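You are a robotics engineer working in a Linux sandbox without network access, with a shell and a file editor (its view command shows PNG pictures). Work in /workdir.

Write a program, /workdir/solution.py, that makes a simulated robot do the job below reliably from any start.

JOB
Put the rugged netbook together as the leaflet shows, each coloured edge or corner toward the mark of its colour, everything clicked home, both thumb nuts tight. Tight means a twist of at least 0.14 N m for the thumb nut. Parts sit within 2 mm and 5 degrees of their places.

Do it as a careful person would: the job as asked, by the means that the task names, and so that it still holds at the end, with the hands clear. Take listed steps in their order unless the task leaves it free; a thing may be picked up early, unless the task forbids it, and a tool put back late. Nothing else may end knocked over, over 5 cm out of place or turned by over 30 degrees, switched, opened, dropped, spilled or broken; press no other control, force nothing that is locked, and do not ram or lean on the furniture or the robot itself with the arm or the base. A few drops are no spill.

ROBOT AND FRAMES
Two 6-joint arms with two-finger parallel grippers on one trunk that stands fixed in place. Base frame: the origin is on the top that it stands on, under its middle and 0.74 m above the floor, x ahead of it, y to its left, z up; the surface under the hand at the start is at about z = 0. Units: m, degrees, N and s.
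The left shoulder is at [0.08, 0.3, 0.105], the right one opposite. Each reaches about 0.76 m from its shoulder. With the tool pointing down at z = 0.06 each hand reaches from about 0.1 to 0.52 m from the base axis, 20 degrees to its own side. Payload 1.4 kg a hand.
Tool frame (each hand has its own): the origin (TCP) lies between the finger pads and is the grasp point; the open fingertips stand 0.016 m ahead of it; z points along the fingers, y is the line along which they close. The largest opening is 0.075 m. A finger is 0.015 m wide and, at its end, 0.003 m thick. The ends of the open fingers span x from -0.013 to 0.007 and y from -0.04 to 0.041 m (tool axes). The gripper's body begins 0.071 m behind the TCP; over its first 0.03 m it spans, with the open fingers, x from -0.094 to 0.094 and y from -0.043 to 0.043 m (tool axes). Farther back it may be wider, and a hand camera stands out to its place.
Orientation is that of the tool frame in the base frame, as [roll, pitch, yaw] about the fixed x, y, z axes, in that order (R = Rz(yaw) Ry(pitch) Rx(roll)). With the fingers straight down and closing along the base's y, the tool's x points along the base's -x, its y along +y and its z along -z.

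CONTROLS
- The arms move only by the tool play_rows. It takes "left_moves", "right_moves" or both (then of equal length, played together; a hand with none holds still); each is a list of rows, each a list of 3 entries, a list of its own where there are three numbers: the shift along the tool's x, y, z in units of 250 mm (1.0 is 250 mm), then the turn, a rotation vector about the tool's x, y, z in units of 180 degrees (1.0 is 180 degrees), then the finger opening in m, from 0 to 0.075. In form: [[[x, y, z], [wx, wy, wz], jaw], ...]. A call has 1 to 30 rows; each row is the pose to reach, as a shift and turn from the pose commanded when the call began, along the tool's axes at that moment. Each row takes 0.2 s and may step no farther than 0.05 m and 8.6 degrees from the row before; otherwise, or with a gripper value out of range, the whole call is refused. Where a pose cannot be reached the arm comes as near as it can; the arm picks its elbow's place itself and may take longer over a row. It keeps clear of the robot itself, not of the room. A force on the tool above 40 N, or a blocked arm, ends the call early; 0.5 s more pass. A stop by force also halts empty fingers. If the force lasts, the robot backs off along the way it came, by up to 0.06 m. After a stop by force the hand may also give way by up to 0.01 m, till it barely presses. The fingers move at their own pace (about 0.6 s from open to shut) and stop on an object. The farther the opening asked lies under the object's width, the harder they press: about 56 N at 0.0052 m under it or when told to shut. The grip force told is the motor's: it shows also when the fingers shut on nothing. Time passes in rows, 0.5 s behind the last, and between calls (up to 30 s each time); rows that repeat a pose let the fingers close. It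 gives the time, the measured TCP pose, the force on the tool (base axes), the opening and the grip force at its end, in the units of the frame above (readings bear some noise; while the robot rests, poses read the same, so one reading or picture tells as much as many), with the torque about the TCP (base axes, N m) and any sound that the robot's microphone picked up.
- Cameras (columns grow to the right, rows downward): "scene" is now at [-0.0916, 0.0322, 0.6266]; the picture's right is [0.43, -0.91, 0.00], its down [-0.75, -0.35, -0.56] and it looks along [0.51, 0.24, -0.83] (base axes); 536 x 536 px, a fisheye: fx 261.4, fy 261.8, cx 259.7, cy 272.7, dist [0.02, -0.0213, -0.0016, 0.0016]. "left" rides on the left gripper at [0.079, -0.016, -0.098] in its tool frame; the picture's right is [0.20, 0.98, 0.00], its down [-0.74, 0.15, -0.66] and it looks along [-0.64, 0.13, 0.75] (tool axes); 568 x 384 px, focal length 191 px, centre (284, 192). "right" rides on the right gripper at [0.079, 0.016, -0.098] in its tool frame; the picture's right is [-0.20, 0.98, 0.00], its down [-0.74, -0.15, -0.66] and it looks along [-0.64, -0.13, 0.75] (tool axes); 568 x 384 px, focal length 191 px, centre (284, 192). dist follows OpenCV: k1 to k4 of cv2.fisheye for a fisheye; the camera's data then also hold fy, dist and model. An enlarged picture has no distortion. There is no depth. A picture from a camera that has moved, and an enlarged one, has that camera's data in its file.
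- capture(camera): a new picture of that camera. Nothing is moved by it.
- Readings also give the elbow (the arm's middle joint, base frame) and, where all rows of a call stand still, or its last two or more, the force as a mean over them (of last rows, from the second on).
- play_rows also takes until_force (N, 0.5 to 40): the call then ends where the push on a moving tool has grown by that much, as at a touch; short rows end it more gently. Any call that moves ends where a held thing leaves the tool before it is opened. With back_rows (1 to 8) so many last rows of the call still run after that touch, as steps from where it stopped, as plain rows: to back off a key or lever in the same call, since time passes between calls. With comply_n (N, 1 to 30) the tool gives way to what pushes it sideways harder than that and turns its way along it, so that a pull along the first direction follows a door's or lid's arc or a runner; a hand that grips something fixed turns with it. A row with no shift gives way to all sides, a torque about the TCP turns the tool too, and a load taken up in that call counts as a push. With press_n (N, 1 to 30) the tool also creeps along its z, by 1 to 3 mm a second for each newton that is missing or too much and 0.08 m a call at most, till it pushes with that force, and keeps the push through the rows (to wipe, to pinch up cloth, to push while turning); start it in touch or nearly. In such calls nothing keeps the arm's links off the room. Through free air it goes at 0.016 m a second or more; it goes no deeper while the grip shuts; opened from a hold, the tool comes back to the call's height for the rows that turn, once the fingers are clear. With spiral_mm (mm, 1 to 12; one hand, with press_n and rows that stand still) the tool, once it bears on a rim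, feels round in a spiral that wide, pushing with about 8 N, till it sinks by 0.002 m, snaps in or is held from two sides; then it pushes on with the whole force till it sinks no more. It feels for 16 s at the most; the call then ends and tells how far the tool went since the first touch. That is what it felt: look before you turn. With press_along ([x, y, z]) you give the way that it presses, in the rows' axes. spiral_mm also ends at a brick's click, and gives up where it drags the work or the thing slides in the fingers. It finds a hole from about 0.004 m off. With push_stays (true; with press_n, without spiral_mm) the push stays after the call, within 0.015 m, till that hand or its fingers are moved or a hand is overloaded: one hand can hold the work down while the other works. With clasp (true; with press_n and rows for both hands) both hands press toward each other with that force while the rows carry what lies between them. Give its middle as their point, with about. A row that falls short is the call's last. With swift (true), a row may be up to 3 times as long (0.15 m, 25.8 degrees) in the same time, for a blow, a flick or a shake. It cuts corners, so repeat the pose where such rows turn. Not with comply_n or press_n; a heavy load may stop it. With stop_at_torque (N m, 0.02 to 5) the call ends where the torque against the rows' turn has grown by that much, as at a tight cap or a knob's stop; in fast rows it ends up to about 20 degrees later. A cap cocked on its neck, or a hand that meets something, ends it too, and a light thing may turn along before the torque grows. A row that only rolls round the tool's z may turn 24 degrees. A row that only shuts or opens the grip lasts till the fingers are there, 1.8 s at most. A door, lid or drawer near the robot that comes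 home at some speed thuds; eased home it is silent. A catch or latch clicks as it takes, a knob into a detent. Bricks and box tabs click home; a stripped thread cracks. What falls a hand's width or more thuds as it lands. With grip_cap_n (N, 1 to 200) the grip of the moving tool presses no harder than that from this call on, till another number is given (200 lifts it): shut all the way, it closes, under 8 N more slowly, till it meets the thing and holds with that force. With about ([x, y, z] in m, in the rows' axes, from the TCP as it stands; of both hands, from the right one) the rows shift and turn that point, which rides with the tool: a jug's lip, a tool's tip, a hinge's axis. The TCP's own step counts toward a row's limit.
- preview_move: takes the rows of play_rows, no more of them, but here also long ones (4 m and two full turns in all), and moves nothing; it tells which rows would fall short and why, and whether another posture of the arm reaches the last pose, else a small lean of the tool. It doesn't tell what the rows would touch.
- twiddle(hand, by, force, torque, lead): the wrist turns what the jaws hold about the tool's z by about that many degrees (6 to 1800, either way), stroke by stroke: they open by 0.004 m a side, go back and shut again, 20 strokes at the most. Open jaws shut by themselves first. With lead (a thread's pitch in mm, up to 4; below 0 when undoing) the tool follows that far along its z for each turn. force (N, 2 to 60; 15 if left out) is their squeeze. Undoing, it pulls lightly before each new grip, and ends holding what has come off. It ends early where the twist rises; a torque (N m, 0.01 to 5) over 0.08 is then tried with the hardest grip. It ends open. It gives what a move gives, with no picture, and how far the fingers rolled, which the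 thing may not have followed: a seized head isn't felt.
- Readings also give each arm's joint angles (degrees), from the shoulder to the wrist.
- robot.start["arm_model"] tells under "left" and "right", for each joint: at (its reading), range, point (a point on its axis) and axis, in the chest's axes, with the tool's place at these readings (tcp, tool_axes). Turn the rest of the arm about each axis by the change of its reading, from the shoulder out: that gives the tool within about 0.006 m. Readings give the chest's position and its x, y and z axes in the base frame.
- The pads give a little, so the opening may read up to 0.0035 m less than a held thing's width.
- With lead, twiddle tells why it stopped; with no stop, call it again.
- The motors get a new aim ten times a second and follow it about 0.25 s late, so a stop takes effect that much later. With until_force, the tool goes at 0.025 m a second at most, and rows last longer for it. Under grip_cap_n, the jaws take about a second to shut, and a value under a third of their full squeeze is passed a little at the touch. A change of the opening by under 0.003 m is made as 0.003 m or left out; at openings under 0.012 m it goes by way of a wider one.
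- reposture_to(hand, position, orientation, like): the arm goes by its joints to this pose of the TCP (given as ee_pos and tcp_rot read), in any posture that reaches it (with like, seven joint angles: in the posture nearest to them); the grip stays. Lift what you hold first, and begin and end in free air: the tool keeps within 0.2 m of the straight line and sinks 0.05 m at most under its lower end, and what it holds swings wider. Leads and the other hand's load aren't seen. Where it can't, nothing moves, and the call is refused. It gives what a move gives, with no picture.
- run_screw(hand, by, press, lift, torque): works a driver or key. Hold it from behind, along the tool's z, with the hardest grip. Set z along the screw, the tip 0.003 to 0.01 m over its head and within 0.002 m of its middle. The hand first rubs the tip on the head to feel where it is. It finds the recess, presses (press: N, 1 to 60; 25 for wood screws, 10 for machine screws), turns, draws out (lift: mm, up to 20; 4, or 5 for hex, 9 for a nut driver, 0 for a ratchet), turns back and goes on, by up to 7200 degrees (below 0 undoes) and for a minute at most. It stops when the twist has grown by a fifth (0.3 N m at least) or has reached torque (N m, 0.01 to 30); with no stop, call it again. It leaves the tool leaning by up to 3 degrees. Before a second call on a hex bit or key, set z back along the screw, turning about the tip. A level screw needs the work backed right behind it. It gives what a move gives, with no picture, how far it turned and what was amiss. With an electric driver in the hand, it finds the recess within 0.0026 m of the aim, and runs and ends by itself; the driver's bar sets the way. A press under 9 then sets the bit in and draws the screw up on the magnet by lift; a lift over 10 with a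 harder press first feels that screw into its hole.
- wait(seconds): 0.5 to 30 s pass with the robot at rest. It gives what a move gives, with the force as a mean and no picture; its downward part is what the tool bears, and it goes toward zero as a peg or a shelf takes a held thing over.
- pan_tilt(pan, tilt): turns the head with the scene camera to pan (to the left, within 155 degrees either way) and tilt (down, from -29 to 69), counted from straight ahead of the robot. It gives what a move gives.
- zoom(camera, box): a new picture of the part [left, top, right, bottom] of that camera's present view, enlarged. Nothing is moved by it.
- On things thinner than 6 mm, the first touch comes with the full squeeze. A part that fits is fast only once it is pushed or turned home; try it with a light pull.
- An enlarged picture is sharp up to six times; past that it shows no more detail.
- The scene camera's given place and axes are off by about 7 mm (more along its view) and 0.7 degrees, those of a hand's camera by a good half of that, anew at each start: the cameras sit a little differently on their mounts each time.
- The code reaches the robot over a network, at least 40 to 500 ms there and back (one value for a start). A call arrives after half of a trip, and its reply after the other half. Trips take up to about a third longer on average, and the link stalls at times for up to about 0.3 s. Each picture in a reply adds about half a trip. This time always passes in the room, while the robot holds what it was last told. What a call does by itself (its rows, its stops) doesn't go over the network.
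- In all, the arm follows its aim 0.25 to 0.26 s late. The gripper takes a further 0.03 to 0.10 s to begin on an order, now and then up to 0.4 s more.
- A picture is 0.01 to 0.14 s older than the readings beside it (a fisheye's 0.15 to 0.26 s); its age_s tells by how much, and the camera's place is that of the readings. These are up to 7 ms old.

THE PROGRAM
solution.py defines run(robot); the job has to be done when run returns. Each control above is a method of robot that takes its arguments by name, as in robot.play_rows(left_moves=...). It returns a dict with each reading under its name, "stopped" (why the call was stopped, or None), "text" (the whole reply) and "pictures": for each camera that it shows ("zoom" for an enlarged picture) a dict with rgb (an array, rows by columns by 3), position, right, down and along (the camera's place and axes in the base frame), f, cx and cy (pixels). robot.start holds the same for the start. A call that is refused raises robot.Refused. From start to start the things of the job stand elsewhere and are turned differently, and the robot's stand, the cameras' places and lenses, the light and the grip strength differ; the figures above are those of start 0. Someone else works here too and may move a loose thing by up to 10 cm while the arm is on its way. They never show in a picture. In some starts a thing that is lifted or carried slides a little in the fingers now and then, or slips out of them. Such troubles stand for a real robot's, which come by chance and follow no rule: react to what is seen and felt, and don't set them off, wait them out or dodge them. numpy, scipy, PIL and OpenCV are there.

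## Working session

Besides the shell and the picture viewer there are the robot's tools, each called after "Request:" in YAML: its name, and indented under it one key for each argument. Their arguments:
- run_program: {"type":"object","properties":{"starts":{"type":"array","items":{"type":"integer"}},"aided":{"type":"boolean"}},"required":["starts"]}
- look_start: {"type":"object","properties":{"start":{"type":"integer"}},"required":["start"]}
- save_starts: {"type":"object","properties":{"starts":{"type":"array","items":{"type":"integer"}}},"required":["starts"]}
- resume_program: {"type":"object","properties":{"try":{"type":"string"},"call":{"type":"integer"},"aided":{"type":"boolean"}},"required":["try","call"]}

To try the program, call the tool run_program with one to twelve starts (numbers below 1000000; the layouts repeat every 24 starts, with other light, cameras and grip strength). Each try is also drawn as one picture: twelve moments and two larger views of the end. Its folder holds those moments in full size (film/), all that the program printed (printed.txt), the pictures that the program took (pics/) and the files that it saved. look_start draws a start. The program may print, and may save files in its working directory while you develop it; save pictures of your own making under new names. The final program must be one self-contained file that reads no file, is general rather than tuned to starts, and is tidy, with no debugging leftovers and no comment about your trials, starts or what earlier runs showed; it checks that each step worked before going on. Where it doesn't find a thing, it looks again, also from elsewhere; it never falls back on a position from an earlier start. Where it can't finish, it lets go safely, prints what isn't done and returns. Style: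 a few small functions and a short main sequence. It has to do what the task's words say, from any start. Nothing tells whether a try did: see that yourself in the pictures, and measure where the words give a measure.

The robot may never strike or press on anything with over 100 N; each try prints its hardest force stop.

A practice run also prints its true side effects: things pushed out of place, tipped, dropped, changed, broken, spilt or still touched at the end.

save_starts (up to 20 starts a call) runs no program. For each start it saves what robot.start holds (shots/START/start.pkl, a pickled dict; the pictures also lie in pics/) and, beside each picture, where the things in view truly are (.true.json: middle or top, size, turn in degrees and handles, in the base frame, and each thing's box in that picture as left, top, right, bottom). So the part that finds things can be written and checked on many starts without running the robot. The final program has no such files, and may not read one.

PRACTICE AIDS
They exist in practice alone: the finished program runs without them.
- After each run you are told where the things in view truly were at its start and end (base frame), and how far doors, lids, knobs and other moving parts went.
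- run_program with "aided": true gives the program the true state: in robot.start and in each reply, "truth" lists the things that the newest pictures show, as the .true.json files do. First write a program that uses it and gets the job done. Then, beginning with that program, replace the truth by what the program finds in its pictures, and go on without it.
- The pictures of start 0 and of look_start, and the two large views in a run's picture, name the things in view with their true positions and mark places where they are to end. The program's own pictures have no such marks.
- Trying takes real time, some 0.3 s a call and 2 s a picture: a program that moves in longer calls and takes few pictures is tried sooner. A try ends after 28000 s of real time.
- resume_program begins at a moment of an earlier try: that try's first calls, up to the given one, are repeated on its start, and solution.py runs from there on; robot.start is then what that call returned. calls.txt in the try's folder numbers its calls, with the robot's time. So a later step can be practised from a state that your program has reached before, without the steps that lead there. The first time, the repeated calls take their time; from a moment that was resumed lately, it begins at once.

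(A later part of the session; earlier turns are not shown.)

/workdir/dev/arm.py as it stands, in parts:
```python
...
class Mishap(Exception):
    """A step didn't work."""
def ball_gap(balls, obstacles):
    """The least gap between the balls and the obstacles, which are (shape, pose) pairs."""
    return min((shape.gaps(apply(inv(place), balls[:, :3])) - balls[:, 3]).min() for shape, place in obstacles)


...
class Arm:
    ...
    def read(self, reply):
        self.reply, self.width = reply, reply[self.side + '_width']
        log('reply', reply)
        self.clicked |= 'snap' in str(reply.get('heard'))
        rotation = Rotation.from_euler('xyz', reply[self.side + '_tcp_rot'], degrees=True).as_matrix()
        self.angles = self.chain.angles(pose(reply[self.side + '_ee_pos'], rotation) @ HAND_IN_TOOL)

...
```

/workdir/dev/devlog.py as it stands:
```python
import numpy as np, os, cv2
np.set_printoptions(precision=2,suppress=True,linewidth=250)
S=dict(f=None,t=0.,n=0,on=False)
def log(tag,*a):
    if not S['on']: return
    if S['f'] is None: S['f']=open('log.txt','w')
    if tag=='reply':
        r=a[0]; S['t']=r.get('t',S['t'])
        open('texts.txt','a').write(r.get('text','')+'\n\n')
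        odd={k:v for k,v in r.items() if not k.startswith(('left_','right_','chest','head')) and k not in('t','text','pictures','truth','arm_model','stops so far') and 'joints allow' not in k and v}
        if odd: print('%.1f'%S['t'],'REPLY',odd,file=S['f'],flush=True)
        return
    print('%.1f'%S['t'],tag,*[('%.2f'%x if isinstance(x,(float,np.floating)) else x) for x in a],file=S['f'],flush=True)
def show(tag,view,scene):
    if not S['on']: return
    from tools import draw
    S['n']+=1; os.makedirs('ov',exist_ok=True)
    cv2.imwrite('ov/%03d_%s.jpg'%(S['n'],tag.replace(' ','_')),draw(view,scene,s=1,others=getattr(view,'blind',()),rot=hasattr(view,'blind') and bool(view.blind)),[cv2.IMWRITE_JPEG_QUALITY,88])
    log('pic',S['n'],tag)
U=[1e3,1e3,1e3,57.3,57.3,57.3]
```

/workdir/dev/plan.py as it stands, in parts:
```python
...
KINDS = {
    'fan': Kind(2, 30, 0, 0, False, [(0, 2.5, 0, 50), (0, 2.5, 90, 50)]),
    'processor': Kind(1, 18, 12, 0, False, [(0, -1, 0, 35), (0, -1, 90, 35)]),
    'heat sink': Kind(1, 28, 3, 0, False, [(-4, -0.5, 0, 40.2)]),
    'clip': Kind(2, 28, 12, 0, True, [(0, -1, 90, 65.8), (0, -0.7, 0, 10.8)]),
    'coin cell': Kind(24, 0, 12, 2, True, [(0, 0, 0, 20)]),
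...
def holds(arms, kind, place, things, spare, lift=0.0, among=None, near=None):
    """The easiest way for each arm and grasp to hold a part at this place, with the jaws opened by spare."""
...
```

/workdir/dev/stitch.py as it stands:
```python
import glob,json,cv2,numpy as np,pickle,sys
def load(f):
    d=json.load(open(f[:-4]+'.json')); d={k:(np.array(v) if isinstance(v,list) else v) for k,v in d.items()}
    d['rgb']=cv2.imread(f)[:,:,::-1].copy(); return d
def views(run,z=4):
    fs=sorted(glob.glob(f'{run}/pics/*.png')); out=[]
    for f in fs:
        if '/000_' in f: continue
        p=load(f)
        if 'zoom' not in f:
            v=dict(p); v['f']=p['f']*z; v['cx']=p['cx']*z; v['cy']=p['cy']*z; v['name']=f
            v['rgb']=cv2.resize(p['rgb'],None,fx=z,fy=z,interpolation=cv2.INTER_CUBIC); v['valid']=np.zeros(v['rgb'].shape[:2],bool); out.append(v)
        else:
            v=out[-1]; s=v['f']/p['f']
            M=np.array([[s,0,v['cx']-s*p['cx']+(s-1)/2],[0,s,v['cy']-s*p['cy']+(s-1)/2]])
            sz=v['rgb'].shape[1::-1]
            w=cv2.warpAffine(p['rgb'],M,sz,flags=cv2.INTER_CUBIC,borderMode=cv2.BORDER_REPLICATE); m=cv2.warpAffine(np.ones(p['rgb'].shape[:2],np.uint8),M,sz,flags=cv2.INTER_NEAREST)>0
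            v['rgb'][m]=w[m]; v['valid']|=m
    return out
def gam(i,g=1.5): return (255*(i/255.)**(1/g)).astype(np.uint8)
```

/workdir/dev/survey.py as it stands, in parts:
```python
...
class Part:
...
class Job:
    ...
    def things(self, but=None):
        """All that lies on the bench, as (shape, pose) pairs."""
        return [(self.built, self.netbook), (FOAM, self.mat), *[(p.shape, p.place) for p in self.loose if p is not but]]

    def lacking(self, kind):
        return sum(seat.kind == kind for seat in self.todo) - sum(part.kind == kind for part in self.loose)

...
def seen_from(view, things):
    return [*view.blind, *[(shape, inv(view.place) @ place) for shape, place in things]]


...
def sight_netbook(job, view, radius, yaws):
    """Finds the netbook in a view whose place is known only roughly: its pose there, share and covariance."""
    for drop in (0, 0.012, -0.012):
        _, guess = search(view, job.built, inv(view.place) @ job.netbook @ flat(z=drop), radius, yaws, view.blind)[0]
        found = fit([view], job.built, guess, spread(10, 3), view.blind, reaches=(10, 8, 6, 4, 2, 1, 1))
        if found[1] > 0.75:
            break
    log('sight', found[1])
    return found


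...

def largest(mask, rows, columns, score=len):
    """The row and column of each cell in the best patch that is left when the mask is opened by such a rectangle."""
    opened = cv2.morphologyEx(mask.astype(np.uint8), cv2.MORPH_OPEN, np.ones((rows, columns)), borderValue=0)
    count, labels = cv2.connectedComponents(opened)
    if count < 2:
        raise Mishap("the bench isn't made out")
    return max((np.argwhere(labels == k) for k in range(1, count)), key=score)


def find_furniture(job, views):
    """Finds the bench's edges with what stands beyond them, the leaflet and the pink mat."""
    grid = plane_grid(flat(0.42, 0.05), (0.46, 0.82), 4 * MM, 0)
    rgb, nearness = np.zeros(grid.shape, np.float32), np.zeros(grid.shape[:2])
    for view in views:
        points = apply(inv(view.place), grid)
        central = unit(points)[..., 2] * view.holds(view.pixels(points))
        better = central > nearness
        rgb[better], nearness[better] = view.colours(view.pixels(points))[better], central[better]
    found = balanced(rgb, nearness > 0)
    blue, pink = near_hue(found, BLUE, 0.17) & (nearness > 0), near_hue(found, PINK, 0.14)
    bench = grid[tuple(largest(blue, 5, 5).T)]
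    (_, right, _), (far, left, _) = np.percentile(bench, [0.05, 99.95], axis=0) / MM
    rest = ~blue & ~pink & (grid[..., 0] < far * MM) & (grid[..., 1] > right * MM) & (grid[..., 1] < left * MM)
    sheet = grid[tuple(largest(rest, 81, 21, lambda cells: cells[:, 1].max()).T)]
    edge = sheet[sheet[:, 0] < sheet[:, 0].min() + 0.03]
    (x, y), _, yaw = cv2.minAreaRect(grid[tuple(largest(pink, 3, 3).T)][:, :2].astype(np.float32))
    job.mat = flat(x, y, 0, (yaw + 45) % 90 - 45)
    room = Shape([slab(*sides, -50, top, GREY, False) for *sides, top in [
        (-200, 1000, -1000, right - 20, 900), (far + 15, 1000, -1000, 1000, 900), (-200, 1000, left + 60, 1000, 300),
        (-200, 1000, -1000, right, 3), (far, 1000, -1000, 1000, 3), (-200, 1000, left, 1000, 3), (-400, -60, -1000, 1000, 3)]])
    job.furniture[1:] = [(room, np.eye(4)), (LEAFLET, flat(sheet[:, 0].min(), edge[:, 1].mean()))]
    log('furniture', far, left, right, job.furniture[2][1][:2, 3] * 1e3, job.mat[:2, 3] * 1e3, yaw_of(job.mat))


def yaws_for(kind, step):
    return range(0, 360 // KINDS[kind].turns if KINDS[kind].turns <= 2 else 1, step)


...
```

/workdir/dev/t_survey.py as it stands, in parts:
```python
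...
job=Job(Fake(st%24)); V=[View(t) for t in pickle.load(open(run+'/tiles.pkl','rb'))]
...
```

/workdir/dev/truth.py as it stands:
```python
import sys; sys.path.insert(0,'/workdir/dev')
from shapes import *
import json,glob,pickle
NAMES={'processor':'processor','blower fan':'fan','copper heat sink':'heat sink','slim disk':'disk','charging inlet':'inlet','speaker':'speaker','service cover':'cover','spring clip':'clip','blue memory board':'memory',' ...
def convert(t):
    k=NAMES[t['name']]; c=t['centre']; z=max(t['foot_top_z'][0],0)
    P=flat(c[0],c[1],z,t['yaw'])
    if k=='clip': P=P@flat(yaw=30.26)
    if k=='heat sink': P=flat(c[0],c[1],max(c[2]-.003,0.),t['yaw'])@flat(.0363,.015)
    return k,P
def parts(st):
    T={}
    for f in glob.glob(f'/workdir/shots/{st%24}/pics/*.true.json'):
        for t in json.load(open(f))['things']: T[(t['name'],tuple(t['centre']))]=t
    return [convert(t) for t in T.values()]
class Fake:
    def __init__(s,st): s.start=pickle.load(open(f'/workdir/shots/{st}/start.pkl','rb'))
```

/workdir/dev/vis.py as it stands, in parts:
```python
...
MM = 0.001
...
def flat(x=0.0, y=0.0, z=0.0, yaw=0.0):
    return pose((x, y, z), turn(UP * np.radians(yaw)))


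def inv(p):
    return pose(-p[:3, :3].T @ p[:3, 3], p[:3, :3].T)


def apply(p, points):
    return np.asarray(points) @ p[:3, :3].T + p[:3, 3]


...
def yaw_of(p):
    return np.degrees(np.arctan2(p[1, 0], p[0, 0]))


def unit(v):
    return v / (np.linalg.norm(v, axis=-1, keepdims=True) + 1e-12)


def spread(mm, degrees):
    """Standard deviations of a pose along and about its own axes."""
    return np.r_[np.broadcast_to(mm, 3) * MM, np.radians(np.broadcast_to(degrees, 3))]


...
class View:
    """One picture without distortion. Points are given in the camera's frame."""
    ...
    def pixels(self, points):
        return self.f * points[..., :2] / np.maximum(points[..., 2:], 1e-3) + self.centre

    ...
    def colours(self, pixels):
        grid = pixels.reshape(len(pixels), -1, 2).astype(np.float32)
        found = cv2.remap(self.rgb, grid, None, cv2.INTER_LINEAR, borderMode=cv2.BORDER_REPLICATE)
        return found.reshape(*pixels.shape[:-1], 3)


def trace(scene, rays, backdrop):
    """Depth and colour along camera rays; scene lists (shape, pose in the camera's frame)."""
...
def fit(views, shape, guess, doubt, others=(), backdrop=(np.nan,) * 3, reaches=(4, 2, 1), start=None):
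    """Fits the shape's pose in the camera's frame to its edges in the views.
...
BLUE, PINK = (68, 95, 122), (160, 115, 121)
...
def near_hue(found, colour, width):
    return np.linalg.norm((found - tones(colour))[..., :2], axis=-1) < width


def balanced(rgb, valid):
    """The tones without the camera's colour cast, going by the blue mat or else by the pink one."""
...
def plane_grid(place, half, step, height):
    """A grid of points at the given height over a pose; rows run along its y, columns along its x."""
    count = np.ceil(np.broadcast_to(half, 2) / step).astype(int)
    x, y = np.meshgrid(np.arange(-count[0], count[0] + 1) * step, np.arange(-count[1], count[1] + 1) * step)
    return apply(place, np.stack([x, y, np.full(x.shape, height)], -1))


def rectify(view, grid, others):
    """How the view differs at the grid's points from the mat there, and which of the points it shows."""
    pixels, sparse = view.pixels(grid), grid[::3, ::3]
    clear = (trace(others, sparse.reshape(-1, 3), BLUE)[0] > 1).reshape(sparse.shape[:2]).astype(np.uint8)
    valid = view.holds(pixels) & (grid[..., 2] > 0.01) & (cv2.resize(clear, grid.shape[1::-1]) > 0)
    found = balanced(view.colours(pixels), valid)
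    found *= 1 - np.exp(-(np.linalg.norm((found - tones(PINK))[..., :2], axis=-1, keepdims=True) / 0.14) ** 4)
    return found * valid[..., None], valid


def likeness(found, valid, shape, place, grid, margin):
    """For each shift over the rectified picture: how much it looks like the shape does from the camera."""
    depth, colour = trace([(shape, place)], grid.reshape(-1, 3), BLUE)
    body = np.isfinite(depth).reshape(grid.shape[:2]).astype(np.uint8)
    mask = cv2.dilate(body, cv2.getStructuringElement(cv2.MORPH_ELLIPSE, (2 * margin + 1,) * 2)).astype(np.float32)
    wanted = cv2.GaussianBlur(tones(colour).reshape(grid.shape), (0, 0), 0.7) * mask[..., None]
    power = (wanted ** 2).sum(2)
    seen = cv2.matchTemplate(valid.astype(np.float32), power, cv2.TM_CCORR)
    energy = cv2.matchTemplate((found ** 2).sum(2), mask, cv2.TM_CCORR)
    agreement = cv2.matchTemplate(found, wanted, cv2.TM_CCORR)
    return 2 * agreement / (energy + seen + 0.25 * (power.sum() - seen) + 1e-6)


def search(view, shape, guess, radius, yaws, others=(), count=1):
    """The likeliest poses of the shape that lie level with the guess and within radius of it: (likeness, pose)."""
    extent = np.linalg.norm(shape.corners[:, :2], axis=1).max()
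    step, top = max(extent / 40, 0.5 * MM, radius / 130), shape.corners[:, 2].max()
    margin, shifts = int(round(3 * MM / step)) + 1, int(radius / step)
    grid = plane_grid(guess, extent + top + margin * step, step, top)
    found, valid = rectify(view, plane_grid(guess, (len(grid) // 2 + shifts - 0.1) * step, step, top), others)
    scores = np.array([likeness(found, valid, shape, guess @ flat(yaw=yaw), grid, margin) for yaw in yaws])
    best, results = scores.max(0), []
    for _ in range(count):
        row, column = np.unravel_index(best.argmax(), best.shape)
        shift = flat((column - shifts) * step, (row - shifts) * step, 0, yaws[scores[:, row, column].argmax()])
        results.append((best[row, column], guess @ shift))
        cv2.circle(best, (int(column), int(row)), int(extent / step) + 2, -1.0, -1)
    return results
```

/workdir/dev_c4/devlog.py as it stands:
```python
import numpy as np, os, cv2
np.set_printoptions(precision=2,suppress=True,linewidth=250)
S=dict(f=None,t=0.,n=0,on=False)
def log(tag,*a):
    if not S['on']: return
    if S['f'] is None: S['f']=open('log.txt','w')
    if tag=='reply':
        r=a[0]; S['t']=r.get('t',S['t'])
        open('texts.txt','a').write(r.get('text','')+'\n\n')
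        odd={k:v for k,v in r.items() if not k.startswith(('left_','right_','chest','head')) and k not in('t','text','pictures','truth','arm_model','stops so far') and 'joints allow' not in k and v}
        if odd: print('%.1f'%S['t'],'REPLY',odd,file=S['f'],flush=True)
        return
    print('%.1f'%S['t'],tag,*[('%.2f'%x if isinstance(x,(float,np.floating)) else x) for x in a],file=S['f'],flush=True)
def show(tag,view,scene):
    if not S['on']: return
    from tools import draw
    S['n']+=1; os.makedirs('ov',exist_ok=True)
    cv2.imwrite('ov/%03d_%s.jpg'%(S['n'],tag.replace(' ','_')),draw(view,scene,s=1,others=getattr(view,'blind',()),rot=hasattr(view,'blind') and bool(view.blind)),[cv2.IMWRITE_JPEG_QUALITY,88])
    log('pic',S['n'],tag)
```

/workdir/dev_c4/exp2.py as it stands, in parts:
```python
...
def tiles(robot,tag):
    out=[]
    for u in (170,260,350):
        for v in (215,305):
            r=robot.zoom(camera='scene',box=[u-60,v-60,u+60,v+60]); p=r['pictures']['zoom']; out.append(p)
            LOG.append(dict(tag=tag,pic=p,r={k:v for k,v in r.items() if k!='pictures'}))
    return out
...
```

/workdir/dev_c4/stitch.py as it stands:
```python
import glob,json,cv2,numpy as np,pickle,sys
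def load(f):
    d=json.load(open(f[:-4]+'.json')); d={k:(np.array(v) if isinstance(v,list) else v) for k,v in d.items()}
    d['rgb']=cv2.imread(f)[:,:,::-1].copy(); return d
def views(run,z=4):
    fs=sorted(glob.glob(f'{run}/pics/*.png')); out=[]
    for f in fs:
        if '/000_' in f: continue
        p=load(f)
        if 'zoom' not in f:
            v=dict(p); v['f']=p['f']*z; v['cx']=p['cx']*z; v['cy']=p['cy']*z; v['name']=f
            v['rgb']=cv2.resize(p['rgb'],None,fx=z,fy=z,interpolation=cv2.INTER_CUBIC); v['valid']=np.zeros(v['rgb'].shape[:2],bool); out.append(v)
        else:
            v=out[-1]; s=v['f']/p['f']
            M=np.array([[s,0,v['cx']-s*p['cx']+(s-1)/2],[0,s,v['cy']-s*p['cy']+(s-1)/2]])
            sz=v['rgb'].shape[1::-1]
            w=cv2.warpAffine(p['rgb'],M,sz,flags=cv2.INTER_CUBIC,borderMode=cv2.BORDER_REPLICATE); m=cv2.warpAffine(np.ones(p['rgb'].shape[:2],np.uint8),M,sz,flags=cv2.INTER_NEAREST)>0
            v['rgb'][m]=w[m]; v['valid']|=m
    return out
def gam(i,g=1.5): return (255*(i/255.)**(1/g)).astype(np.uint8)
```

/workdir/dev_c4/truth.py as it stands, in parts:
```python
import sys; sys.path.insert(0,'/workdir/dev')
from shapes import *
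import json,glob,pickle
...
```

```bash
cd /workdir/dev; cat > t_mos.py <<'E'
import sys
from truth import *
from survey import *
rows=[]
for run in sys.argv[1:]:
    V=[View(t) for t in pickle.load(open(run+'/tiles.pkl','rb'))]
    grid = plane_grid(flat(0.42, 0.05), (0.46, 0.82), 4 * MM, 0)
    rgb, nearness = np.zeros(grid.shape, np.float32), np.zeros(grid.shape[:2])
    for view in V:
        points = apply(inv(view.told), grid)
        central = unit(points)[..., 2] * view.holds(view.pixels(points))
        better = central > nearness
        rgb[better], nearness[better] = view.colours(view.pixels(points))[better], central[better]
    found = balanced(rgb, nearness > 0)
    blue, pink = near_hue(found, BLUE, 0.17) & (nearness > 0), near_hue(found, PINK, 0.14)
    m=np.dstack([blue*255,0*blue,pink*255]).astype(np.uint8)
    rows.append(np.hstack([rgb[...,::-1].astype(np.uint8).transpose(1,0,2)[::-1,::-1],m.transpose(1,0,2)[::-1,::-1]]))
cv2.imwrite('../tmp/m0.png',np.vstack([np.hstack(rows[i:i+2]) for i in range(0,len(rows),2)]))
E
python t_mos.py ../runs/018_start* && echo ok
```

```text
ok
```

View /workdir/tmp/m0.png

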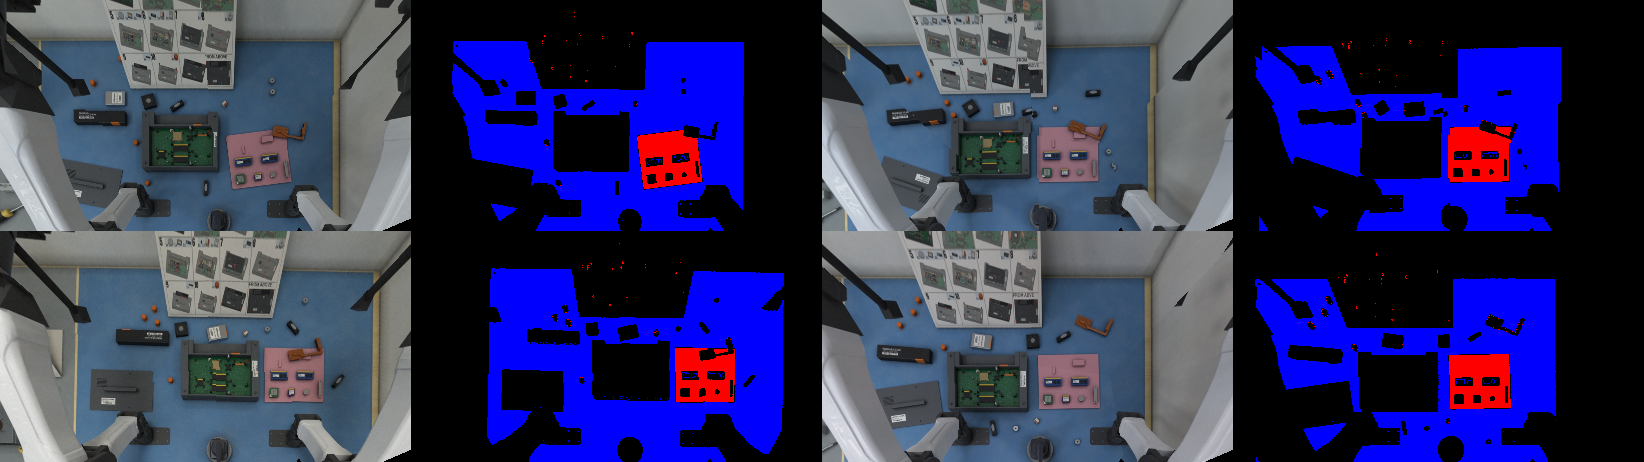

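```bash
cd /workdir/dev; python - <<'E'
s=open('survey.py').read()
a=s.index('def largest('); b=s.index('def find_furniture')
s=s[:a]+'''def patches(grid, mask, rows, columns):
    """The grid's points in each sizeable patch that is left when the mask is opened by such a rectangle."""
    opened = cv2.morphologyEx(mask.astype(np.uint8), cv2.MORPH_OPEN, np.ones((rows, columns)), borderValue=0)
    labels = cv2.connectedComponents(opened)[1]
    found = [grid[labels == k] for k, size in enumerate(np.bincount(labels.ravel())) if k and size > 600]
    if not found:
        raise Mishap("the bench isn't made out")
    return found


'''+s[b:]
s=s.replace("bench = grid[tuple(largest(blue, 5, 5).T)]","bench = np.concatenate(patches(grid, blue, 5, 5))")
s=s.replace("sheet = grid[tuple(largest(rest, 81, 21, lambda cells: cells[:, 1].max()).T)]","sheet = max(patches(grid, rest, 81, 21), key=lambda points: points[:, 0].max())")
s=s.replace("cv2.minAreaRect(grid[tuple(largest(pink, 3, 3).T)][:, :2].astype(np.float32))","cv2.minAreaRect(max(patches(grid, pink, 3, 3), key=len)[:, :2].astype(np.float32))")
open('survey.py','w').write(s)
E
python t_survey.py ../runs/018_start0 && grep -v cand ../tmp/a.txt | cut -c1-100
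```

```text
Traceback (most recent call last):
  File "/workdir/dev/t_survey.py", line 13, in <module>
    t=time.time(); find_furniture(job,V); find_parts(job,V); print('time',time.time()-t,'lacking',[(k,job.lacking(k)) for k in SHAPES if job.lacking(k)])
                   ~~~~~~~~~~~~~~^^^^^^^
  File "/workdir/dev/survey.py", line 172, in find_furniture
    sheet = max(patches(grid, rest, 81, 21), key=lambda points: points[:, 0].max())
                ~~~~~~~^^^^^^^^^^^^^^^^^^^^
  File "/workdir/dev/survey.py", line 154, in patches
    raise Mishap("the bench isn't made out")
arm.Mishap: the bench isn't made out
```

```bash
cd /workdir/dev; sed -i 's/    found = balanced(rgb, nearness > 0)/    found = cv2.medianBlur(balanced(rgb, nearness > 0), 5)/; s/    rest = ~blue & ~pink & (grid/    rest = ~blue \& (grid/' survey.py; python t_survey.py ../runs/018_start0 && grep -v cand ../tmp/a.txt | cut -c1-100
```

```text
time 141.28050136566162 lacking [('speaker', 1), ('foot', 1)]
cover ?[798. 626.]; batte 17/-5; heat  13/-2; disk 22/0; fan 20/-0; memor 17/0; memor 17/0; proce 16/0; speak 19/0; wirel 16/1; clip 16/0; coin  18/-7; nut ?[529. 338.]; nut ?[529. 100.]; foot ?[153. 278.]; foot ?[543. 495.]; foot 16/-7; inlet ?[ 733. -469.]; 
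0.0 sight 0.95
0.0 sight 0.96
0.0 sight 0.97
0.0 sight 0.95
0.0 furniture 716.00 702.00 -458.00 [528.   145.28] [ 246.71 -163.66] 7.13
0.0 found cover 1.12 [797.82 625.99   0.  ] -90.44
0.0 found battery 1.18 [407.11 464.58  -0.  ] -94.79
0.0 found heat sink 1.34 [ 351.23 -244.58    3.  ] 79.93
0.0 found disk 1.37 [482.47 407.25  -0.  ] 0.28
0.0 found fan 1.45 [470.36 273.41  -0.  ] 105.98
0.0 found memory 1.30 [ 241.45 -202.47   11.99] -82.71
0.0 found memory 1.22 [228.19 -99.44  12.  ] -82.82
0.0 found processor 1.31 [160.4  -88.45  12.  ] 7.01
0.0 found speaker 1.35 [451.7  162.06  -0.  ] 124.06
0.0 found wireless card 1.33 [ 168.88 -157.16   12.  ] -82.45
0.0 found clip 1.45 [ 201.29 -264.51   12.  ] 7.51
0.0 found coin cell 1.46 [ 175.99 -215.37   12.  ] -0.02
0.0 found nut 1.08 [528.83 337.66   0.  ] -0.01
0.0 found nut 1.05 [529.36 100.35   0.  ] 0.00
0.0 found foot 1.43 [152.74 278.49  -0.  ] -0.12
0.0 found foot 1.36 [542.94 494.88  -0.  ] -0.02
0.0 found foot 1.34 [310.53 322.66  -0.  ] 0.16
0.0 found inlet 0.95 [ 732.63 -468.86    0.  ] -0.31
```

```bash
cd /workdir/dev; grep "cand nut\|cand inlet\|cand speaker\|cand cover" ../tmp/a.txt | cut -c1-80 | head -40; grep -c cand ../tmp/a.txt; python -m cProfile -s tottime t_survey.py ../runs/018_start6 | head -22 | cut -c1-400
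```

```text
0.0 cand cover 0.74 0.75 0.21 [ -61.04 -445.  ] 180.00
0.0 cand cover 0.59 0.62 0.13 [  87.33 -457.96] -37.36
0.0 cand cover 0.54 0.54 1.00 [ 316.31 -539.54] 179.78
0.0 cand cover 0.53 0.54 1.00 [ 540.95 -539.3 ] 179.82
0.0 cand cover 0.49 0.56 0.13 [ -11.31 -309.69] 70.33
0.0 cand cover 0.41 0.42 0.22 [ 311.04 -366.61] -84.98
0.0 cand cover 0.55 0.59 0.00 [ 630.91 -522.47] -168.13
0.0 cand cover 0.53 0.56 0.00 [ 494.87 -545.06] -179.90
0.0 cand cover 0.50 0.48 0.08 [ 816.99 -458.62] -24.82
0.0 cand cover 0.42 0.39 0.11 [ 677.37 -375.37] 98.28
0.0 cand cover 0.41 0.40 0.34 [ 323.38 -225.51] -95.18
0.0 cand cover 0.38 0.38 0.18 [ 369.04 -442.68] -46.10
0.0 cand cover 0.62 0.62 1.00 [797.82 625.99] -90.44
0.0 cand cover 0.58 0.57 0.34 [441.63 477.97] 84.12
0.0 cand cover 0.52 0.53 0.07 [787.37 467.65] -96.58
0.0 cand cover 0.51 0.48 0.30 [476.58 323.75] 105.61
0.0 cand cover 0.48 0.49 0.15 [617.99 637.63] 57.24
0.0 cand cover 0.43 0.43 0.55 [601.89 212.61] -94.35
0.0 cand cover 0.90 0.91 0.40 [146.25 527.43] -99.85
0.0 cand cover 0.83 0.86 0.18 [206.16 668.1 ] -132.20
0.0 cand cover 0.80 0.81 0.38 [358.02 729.85] -169.77
0.0 cand cover 0.79 0.77 0.27 [-43.94 465.24] 154.15
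0.0 cand cover 0.75 0.81 0.28 [ 18.41 612.17] -153.07
0.0 cand cover 0.68 0.72 0.18 [ 89.35 397.83] 59.86
0.0 cand cover 0.66 0.67 0.19 [-145.02 -154.19] -94.56
0.0 cand cover 0.56 0.57 0.17 [-91.34 -17.04] 59.51
0.0 cand cover 0.56 0.59 0.00 [-142.2 -298.1] -84.00
0.0 cand cover 0.48 0.53 0.08 [ -19.35 -231.55] -23.18
0.0 cand cover 0.44 0.44 0.36 [ 442.08 -315.87] -9.95
0.0 cand cover 0.39 0.38 0.23 [ 255.36 -247.58] -25.18
0.0 cand cover 0.70 0.70 0.13 [-142.94  164.7 ] 96.76
0.0 cand cover 0.59 0.62 0.31 [-139.3   311.02] 83.77
0.0 cand cover 0.58 0.60 0.04 [-116.24   19.66] -71.17
0.0 cand cover 0.51 0.53 0.17 [-12.71 250.59] -164.00
0.0 cand cover 0.37 0.38 0.19 [147.12 237.36] 157.66
0.0 cand cover 0.36 0.38 0.29 [112.61 398.56] -104.38
0.0 cand speaker 0.80 0.81 0.13 [ -90.12 -470.44] -0.14
0.0 cand speaker 0.78 0.76 0.21 [ -47.48 -458.81] 49.24
0.0 cand speaker 0.77 0.74 0.13 [ -72.42 -411.98] 26.73
0.0 cand speaker 0.74 0.75 0.16 [ -51.65 -419.78] 156.41
504
time 145.75453400611877 lacking [('heat sink', 1), ('disk', 1)]
cover 8/-1; batte 10/-1; fan 13/-1; memor 8/-1; memor 10/-1; proce 6/-1; speak 12/-2; speak 14/-1; wirel 7/-1; clip 13/-1; coin  ?[ 230. -346.]; nut 17/-2; nut ?[540. 188.]; foot ?[281. 193.]; foot ?[564. 252.]; foot 15/-3; foot ?[508. 240.]; inlet ?[ 744. -407.]; 
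         5147304 function calls (5129981 primitive calls) in 152.024 seconds

   Ordered by: internal time

   ncalls  tottime  percall  cumtime  percall filename:lineno(function)
    17868   55.057    0.003   55.057    0.003 {matchTemplate}
    40055   28.140    0.001   62.233    0.002 vis.py:122(cast)
    80341   25.038    0.000   25.038    0.000 {method 'reduceat' of 'numpy.ufunc' objects}
   124833   11.803    0.000   11.803    0.000 {method 'reduce' of 'numpy.ufunc' objects}
    59231    3.272    0.000    3.272    0.000 {method 'argmax' of 'numpy.ndarray' objects}
     9073    2.477    0.000   66.501    0.007 vis.py:168(trace)
     5956    2.117    0.000   97.153    0.016 vis.py:310(likeness)
    10384    1.609    0.000    3.013    0.000 vis.py:274(tones)
     7155    1.038    0.000    1.038    0.000 {remap}
    15500    0.967    0.000    2.313    0.000 _linalg.py:2623(norm)
    40055    0.961    0.000    0.961    0.000 {method 'argmin' of 'numpy.ndarray' objects}
      506    0.940    0.002   24.078    0.048 vis.py:232(fit)
     5956    0.818    0.000    0.818    0.000 {dilate}
    18603    0.753    0.000    0.757    0.000 vis.py:37(apply)
     2025    0.718    0.000   17.603    0.009 vis.py:178(expected_edges)
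```

```bash
cd /workdir/dev; python - <<'E'
s=open('vis.py').read()
s=s.replace("clear = (trace(others, sparse.reshape(-1, 3), BLUE)[0] > 1).reshape","clear = np.isinf(trace(others, sparse.reshape(-1, 3), BLUE)[0]).reshape")
s=s.replace("0.25 * (power.sum() - seen)","0.4 * (power.sum() - seen)")
a=s.index('def search(')
s=s[:a]+'''def search(view, shape, guess, radius, yaws, others=()):
    """The likeliest of the shape's poses that lie level with the guess and within radius of it: (likeness, pose)."""
    extent = np.linalg.norm(shape.corners[:, :2], axis=1).max()
    step, top = max(extent / 36, 0.5 * MM, radius / 100, guess[2, 3] / view.f), shape.corners[:, 2].max()
    margin, shifts = int(round(3 * MM / step)) + 1, int(radius / step)
    grid = plane_grid(guess, extent + top + margin * step, step, top)
    found, valid = rectify(view, plane_grid(guess, (len(grid) // 2 + shifts - 0.1) * step, step, top), others)
    scores = np.array([likeness(found, valid, shape, guess @ flat(yaw=yaw), grid, margin) for yaw in yaws])
    k, row, column = np.unravel_index(scores.argmax(), scores.shape)
    return scores.max(), guess @ flat((column - shifts) * step, (row - shifts) * step, 0, yaws[k])
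'''
open('vis.py','w').write(s)
s=open('survey.py').read()
s=s.replace("radius, yaws, view.blind)[0]","radius, yaws, view.blind)")
a=s.index('def yaws_for(')
s=s[:a]+'''def blots(view, hidden):
    """The middle, length and breadth of each patch on the bench that differs from the mats."""
    grid = plane_grid(inv(view.place) @ flat(0.36, 0.07), (0.42, 0.72), 2 * MM, 6 * MM)
    found, _ = rectify(view, grid, seen_from(view, hidden))
    mask = cv2.morphologyEx((np.linalg.norm(found, axis=2) > 0.22).astype(np.uint8), cv2.MORPH_CLOSE, np.ones((2, 2)))
    for outline in cv2.findContours(mask, cv2.RETR_EXTERNAL, cv2.CHAIN_APPROX_SIMPLE)[0]:
        (column, row), sides, _ = cv2.minAreaRect(outline)
        if cv2.contourArea(outline) > 15 and min(sides) > 3:
            yield flat(0.36, 0.07) @ flat(*(np.array([column, row]) - np.array(grid.shape[1::-1]) // 2) * 2 * MM), \\
                np.sort(sides) * 2 * MM


def identify(job, view, kind, middle, radius, hidden):
    """Fits a part of this kind near the middle of a blot; returns it with a rating, which is 0 where it doesn't fit."""
    shape, others, (turns, _, perch, *_) = SHAPES[kind], seen_from(view, hidden), KINDS[kind]
    on_mat = ball_gap(np.r_[middle[:3, 3], 0][None], [(PINK_MAT, job.mat)]) < 0
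    guess = inv(view.place) @ middle @ flat(z=perch * MM if on_mat else 0)
    _, guess = search(view, shape, guess, radius, range(0, 360 // turns if turns < 3 else 1, 10), others)
    place, share, _ = fit([view], shape, guess, spread((5, 5, 0.1), (0.1, 0.1, 5)), others, reaches=(6, 4, 3, 2))
    alike, _ = search(view, shape, place, 2 * MM, [0], others)
    log('cand', kind, float(alike), share, (view.place @ place)[:2, 3] * 1e3, yaw_of(view.place @ place))
    rating = alike + share / 2 - 0.2 * (on_mat != (perch > 5))
    return rating * (alike > 0.6 and share > 0.45), Part(kind, view.place @ place)


def find_parts(job, views):
    """Adds the lacking parts that the views show on the bench: first those that lie free, then those that don't."""
    for free in (True, False):
        hidden, found = [*job.furniture, (HULL, job.netbook), *job.things()[2:]], []
        wanted = {kind: np.sort(np.ptp(SHAPES[kind].corners, axis=0)[:2]) for kind in SHAPES if job.lacking(kind) > 0}
        for view in views if wanted else []:
            for middle, sides in blots(view, hidden):
                nearness = [unit(apply(inv(other.place), middle[:3, 3]))[2] for other in (view, *views)]
                for kind, size in wanted.items():
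                    fitting = (sides > 0.7 * size).all() and (sides < 1.1 * size + 0.018).all()
                    if fitting and nearness[0] > max(nearness) - 0.02 if free else (sides > 0.4 * size).all():
                        found.append(identify(job, view, kind, middle, abs(sides[1] - size[1]) / 2 + 0.012, hidden))
        for rating, part in sorted(found, key=lambda pair: -pair[0]):
            taken = ball_gap(np.r_[part.place[:3, 3], 0.008][None], job.things()[1:]) < 0
            if rating > 0.9 and job.lacking(part.kind) > 0 and not taken:
                job.loose.append(part)
                log('found', part.kind, rating, part.place[:3, 3] * 1e3, yaw_of(part.place))
'''
open('survey.py','w').write(s)
E
for s in 13 9 6 0; do python t_survey.py ../runs/018_start$s; grep found ../tmp/a.txt | awk '{for(i=3;i<=NF;i++) if ($i ~ /^[01]\.[0-9][0-9]$/) {printf "%s:%s ",substr($3,1,4),$i; break}}'; echo; done
```

```text
time 70.67389440536499 lacking [('processor', 1), ('heat sink', 1), ('memory', 1), ('speaker', 2)]
nut 15/-7; nut 16/-3; batte 19/1; disk 17/0; fan 17/0; foot ?[464. 368.]; foot ?[577. 480.]; foot ?[413. 341.]; coin  15/0; clip 17/0; memor 15/1; wirel 14/0; foot ?[570. 542.]; cover 16/0; inlet ?[554. 523.]; 
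nut:1.46 nut:1.45 batt:1.45 disk:1.44 fan:1.44 foot:1.40 foot:1.39 foot:1.38 coin:1.25 clip:1.19 memo:1.10 wire:1.02 foot:1.41 cove:1.18 inle:0.91 
time 54.52068638801575 lacking [('processor', 1), ('heat sink', 1), ('memory', 1), ('speaker', 1)]
disk 2/-0; nut 0/-3; batte 2/-0; nut 1/-2; foot ?[410. 381.]; foot ?[497. 552.]; speak 2/-0; foot ?[549. 500.]; foot ?[598. 482.]; coin  8/-1; clip 9/-0; memor 11/-0; wirel 8/-0; cover 3/0; inlet ?[ 470. -260.]; fan ?[606. 556.]; 
disk:1.46 nut:1.45 batt:1.45 nut:1.42 foot:1.41 foot:1.41 spea:1.40 foot:1.40 foot:1.39 coin:1.24 clip:1.19 memo:1.09 wire:1.04 cove:1.32 inle:1.00 fan:0.94 
time 71.61720705032349 lacking [('coin cell', 1), ('inlet', 1), ('disk', 1)]
fan 13/-1; nut 17/-2; foot ?[281. 193.]; speak 12/-2; foot ?[564. 252.]; foot 15/-3; foot ?[508. 240.]; batte 15/-1; speak 14/-1; nut ?[ 233. -348.]; clip 8/-1; wirel 6/-1; proce 10/-0; memor 7/-1; memor 8/-1; cover 8/-1; heat  7/-1; 
fan:1.44 nut:1.44 foot:1.43 spea:1.43 foot:1.41 foot:1.41 foot:1.40 batt:1.39 spea:1.36 nut:1.27 clip:1.16 wire:1.14 proc:1.12 memo:1.09 memo:1.03 cove:1.35 heat:1.27 
time 56.595356941223145 lacking [('coin cell', 1), ('inlet', 1), ('cover', 1), ('foot', 1)]
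fan 20/0; foot ?[147. 279.]; foot ?[543. 495.]; batte 20/0; disk 22/0; speak 19/0; foot 18/-7; nut ?[ 179. -217.]; clip 9/0; wirel 11/1; memor 9/0; proce 10/0; memor 10/0; heat  13/-3; speak ?[137. 481.]; nut ?[-49.   5.]; 
fan:1.44 foot:1.41 foot:1.38 batt:1.37 disk:1.37 spea:1.33 foot:1.32 nut:1.27 clip:1.25 wire:1.17 memo:1.12 proc:1.09 memo:0.99 heat:1.30 spea:1.06 nut:1.02 
```

```bash
cd /workdir && wc -l dev/*.py && ls runs | tail -20
```

```text
    27 dev/an008.py
    23 dev/an009a.py
    37 dev/an009b.py
    19 dev/an009c.py
    22 dev/an010.py
    10 dev/an010b.py
    32 dev/an012.py
    18 dev/an012b.py
    15 dev/an015.py
     7 dev/an016.py
    13 dev/an_k.py
   284 dev/arm.py
    47 dev/bot0.py
    60 dev/calib.py
    20 dev/devlog.py
    34 dev/exp1.py
    53 dev/exp2.py
    56 dev/exp3.py
    19 dev/exp4.py
    79 dev/exp5.py
    22 dev/exp6.py
    22 dev/fing0.py
    29 dev/fing1.py
    23 dev/fing2.py
    24 dev/fing3.py
    27 dev/fit_chassis.py
    26 dev/fit_chassis2.py
    31 dev/fit_chassis3.py
    21 dev/fit_chassis4.py
    21 dev/fit_cover.py
    30 dev/fit_parts.py
    34 dev/fit_parts2.py
    28 dev/fit_parts3.py
    39 dev/gather1.py
    33 dev/kin.py
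    18 dev/mont.py
   101 dev/plan.py
    44 dev/sfm.py
   103 dev/shapes.py
    75 dev/shapes_old.py
    20 dev/stitch.py
   224 dev/survey.py
    13 dev/t_chain.py
    14 dev/t_fing.py
    13 dev/t_mat.py
    18 dev/t_mos.py
    14 dev/t_net.py
    11 dev/t_ov.py
    18 dev/t_plan.py
    29 dev/t_survey.py
    14 dev/t_top.py
    16 dev/t_trav.py
    63 dev/tools.py
    17 dev/truth.py
   332 dev/vis.py
   235 dev/work.py
  2677 total
011_start7
012_start6
013_start3
014_start3
015_start1
015_start18
015_start3
015_start5
016_start1
016_start2
016_start3
016_start4
017_start0
017_start1
017_start18
017_start8
018_start0
018_start13
018_start6
018_start9
```

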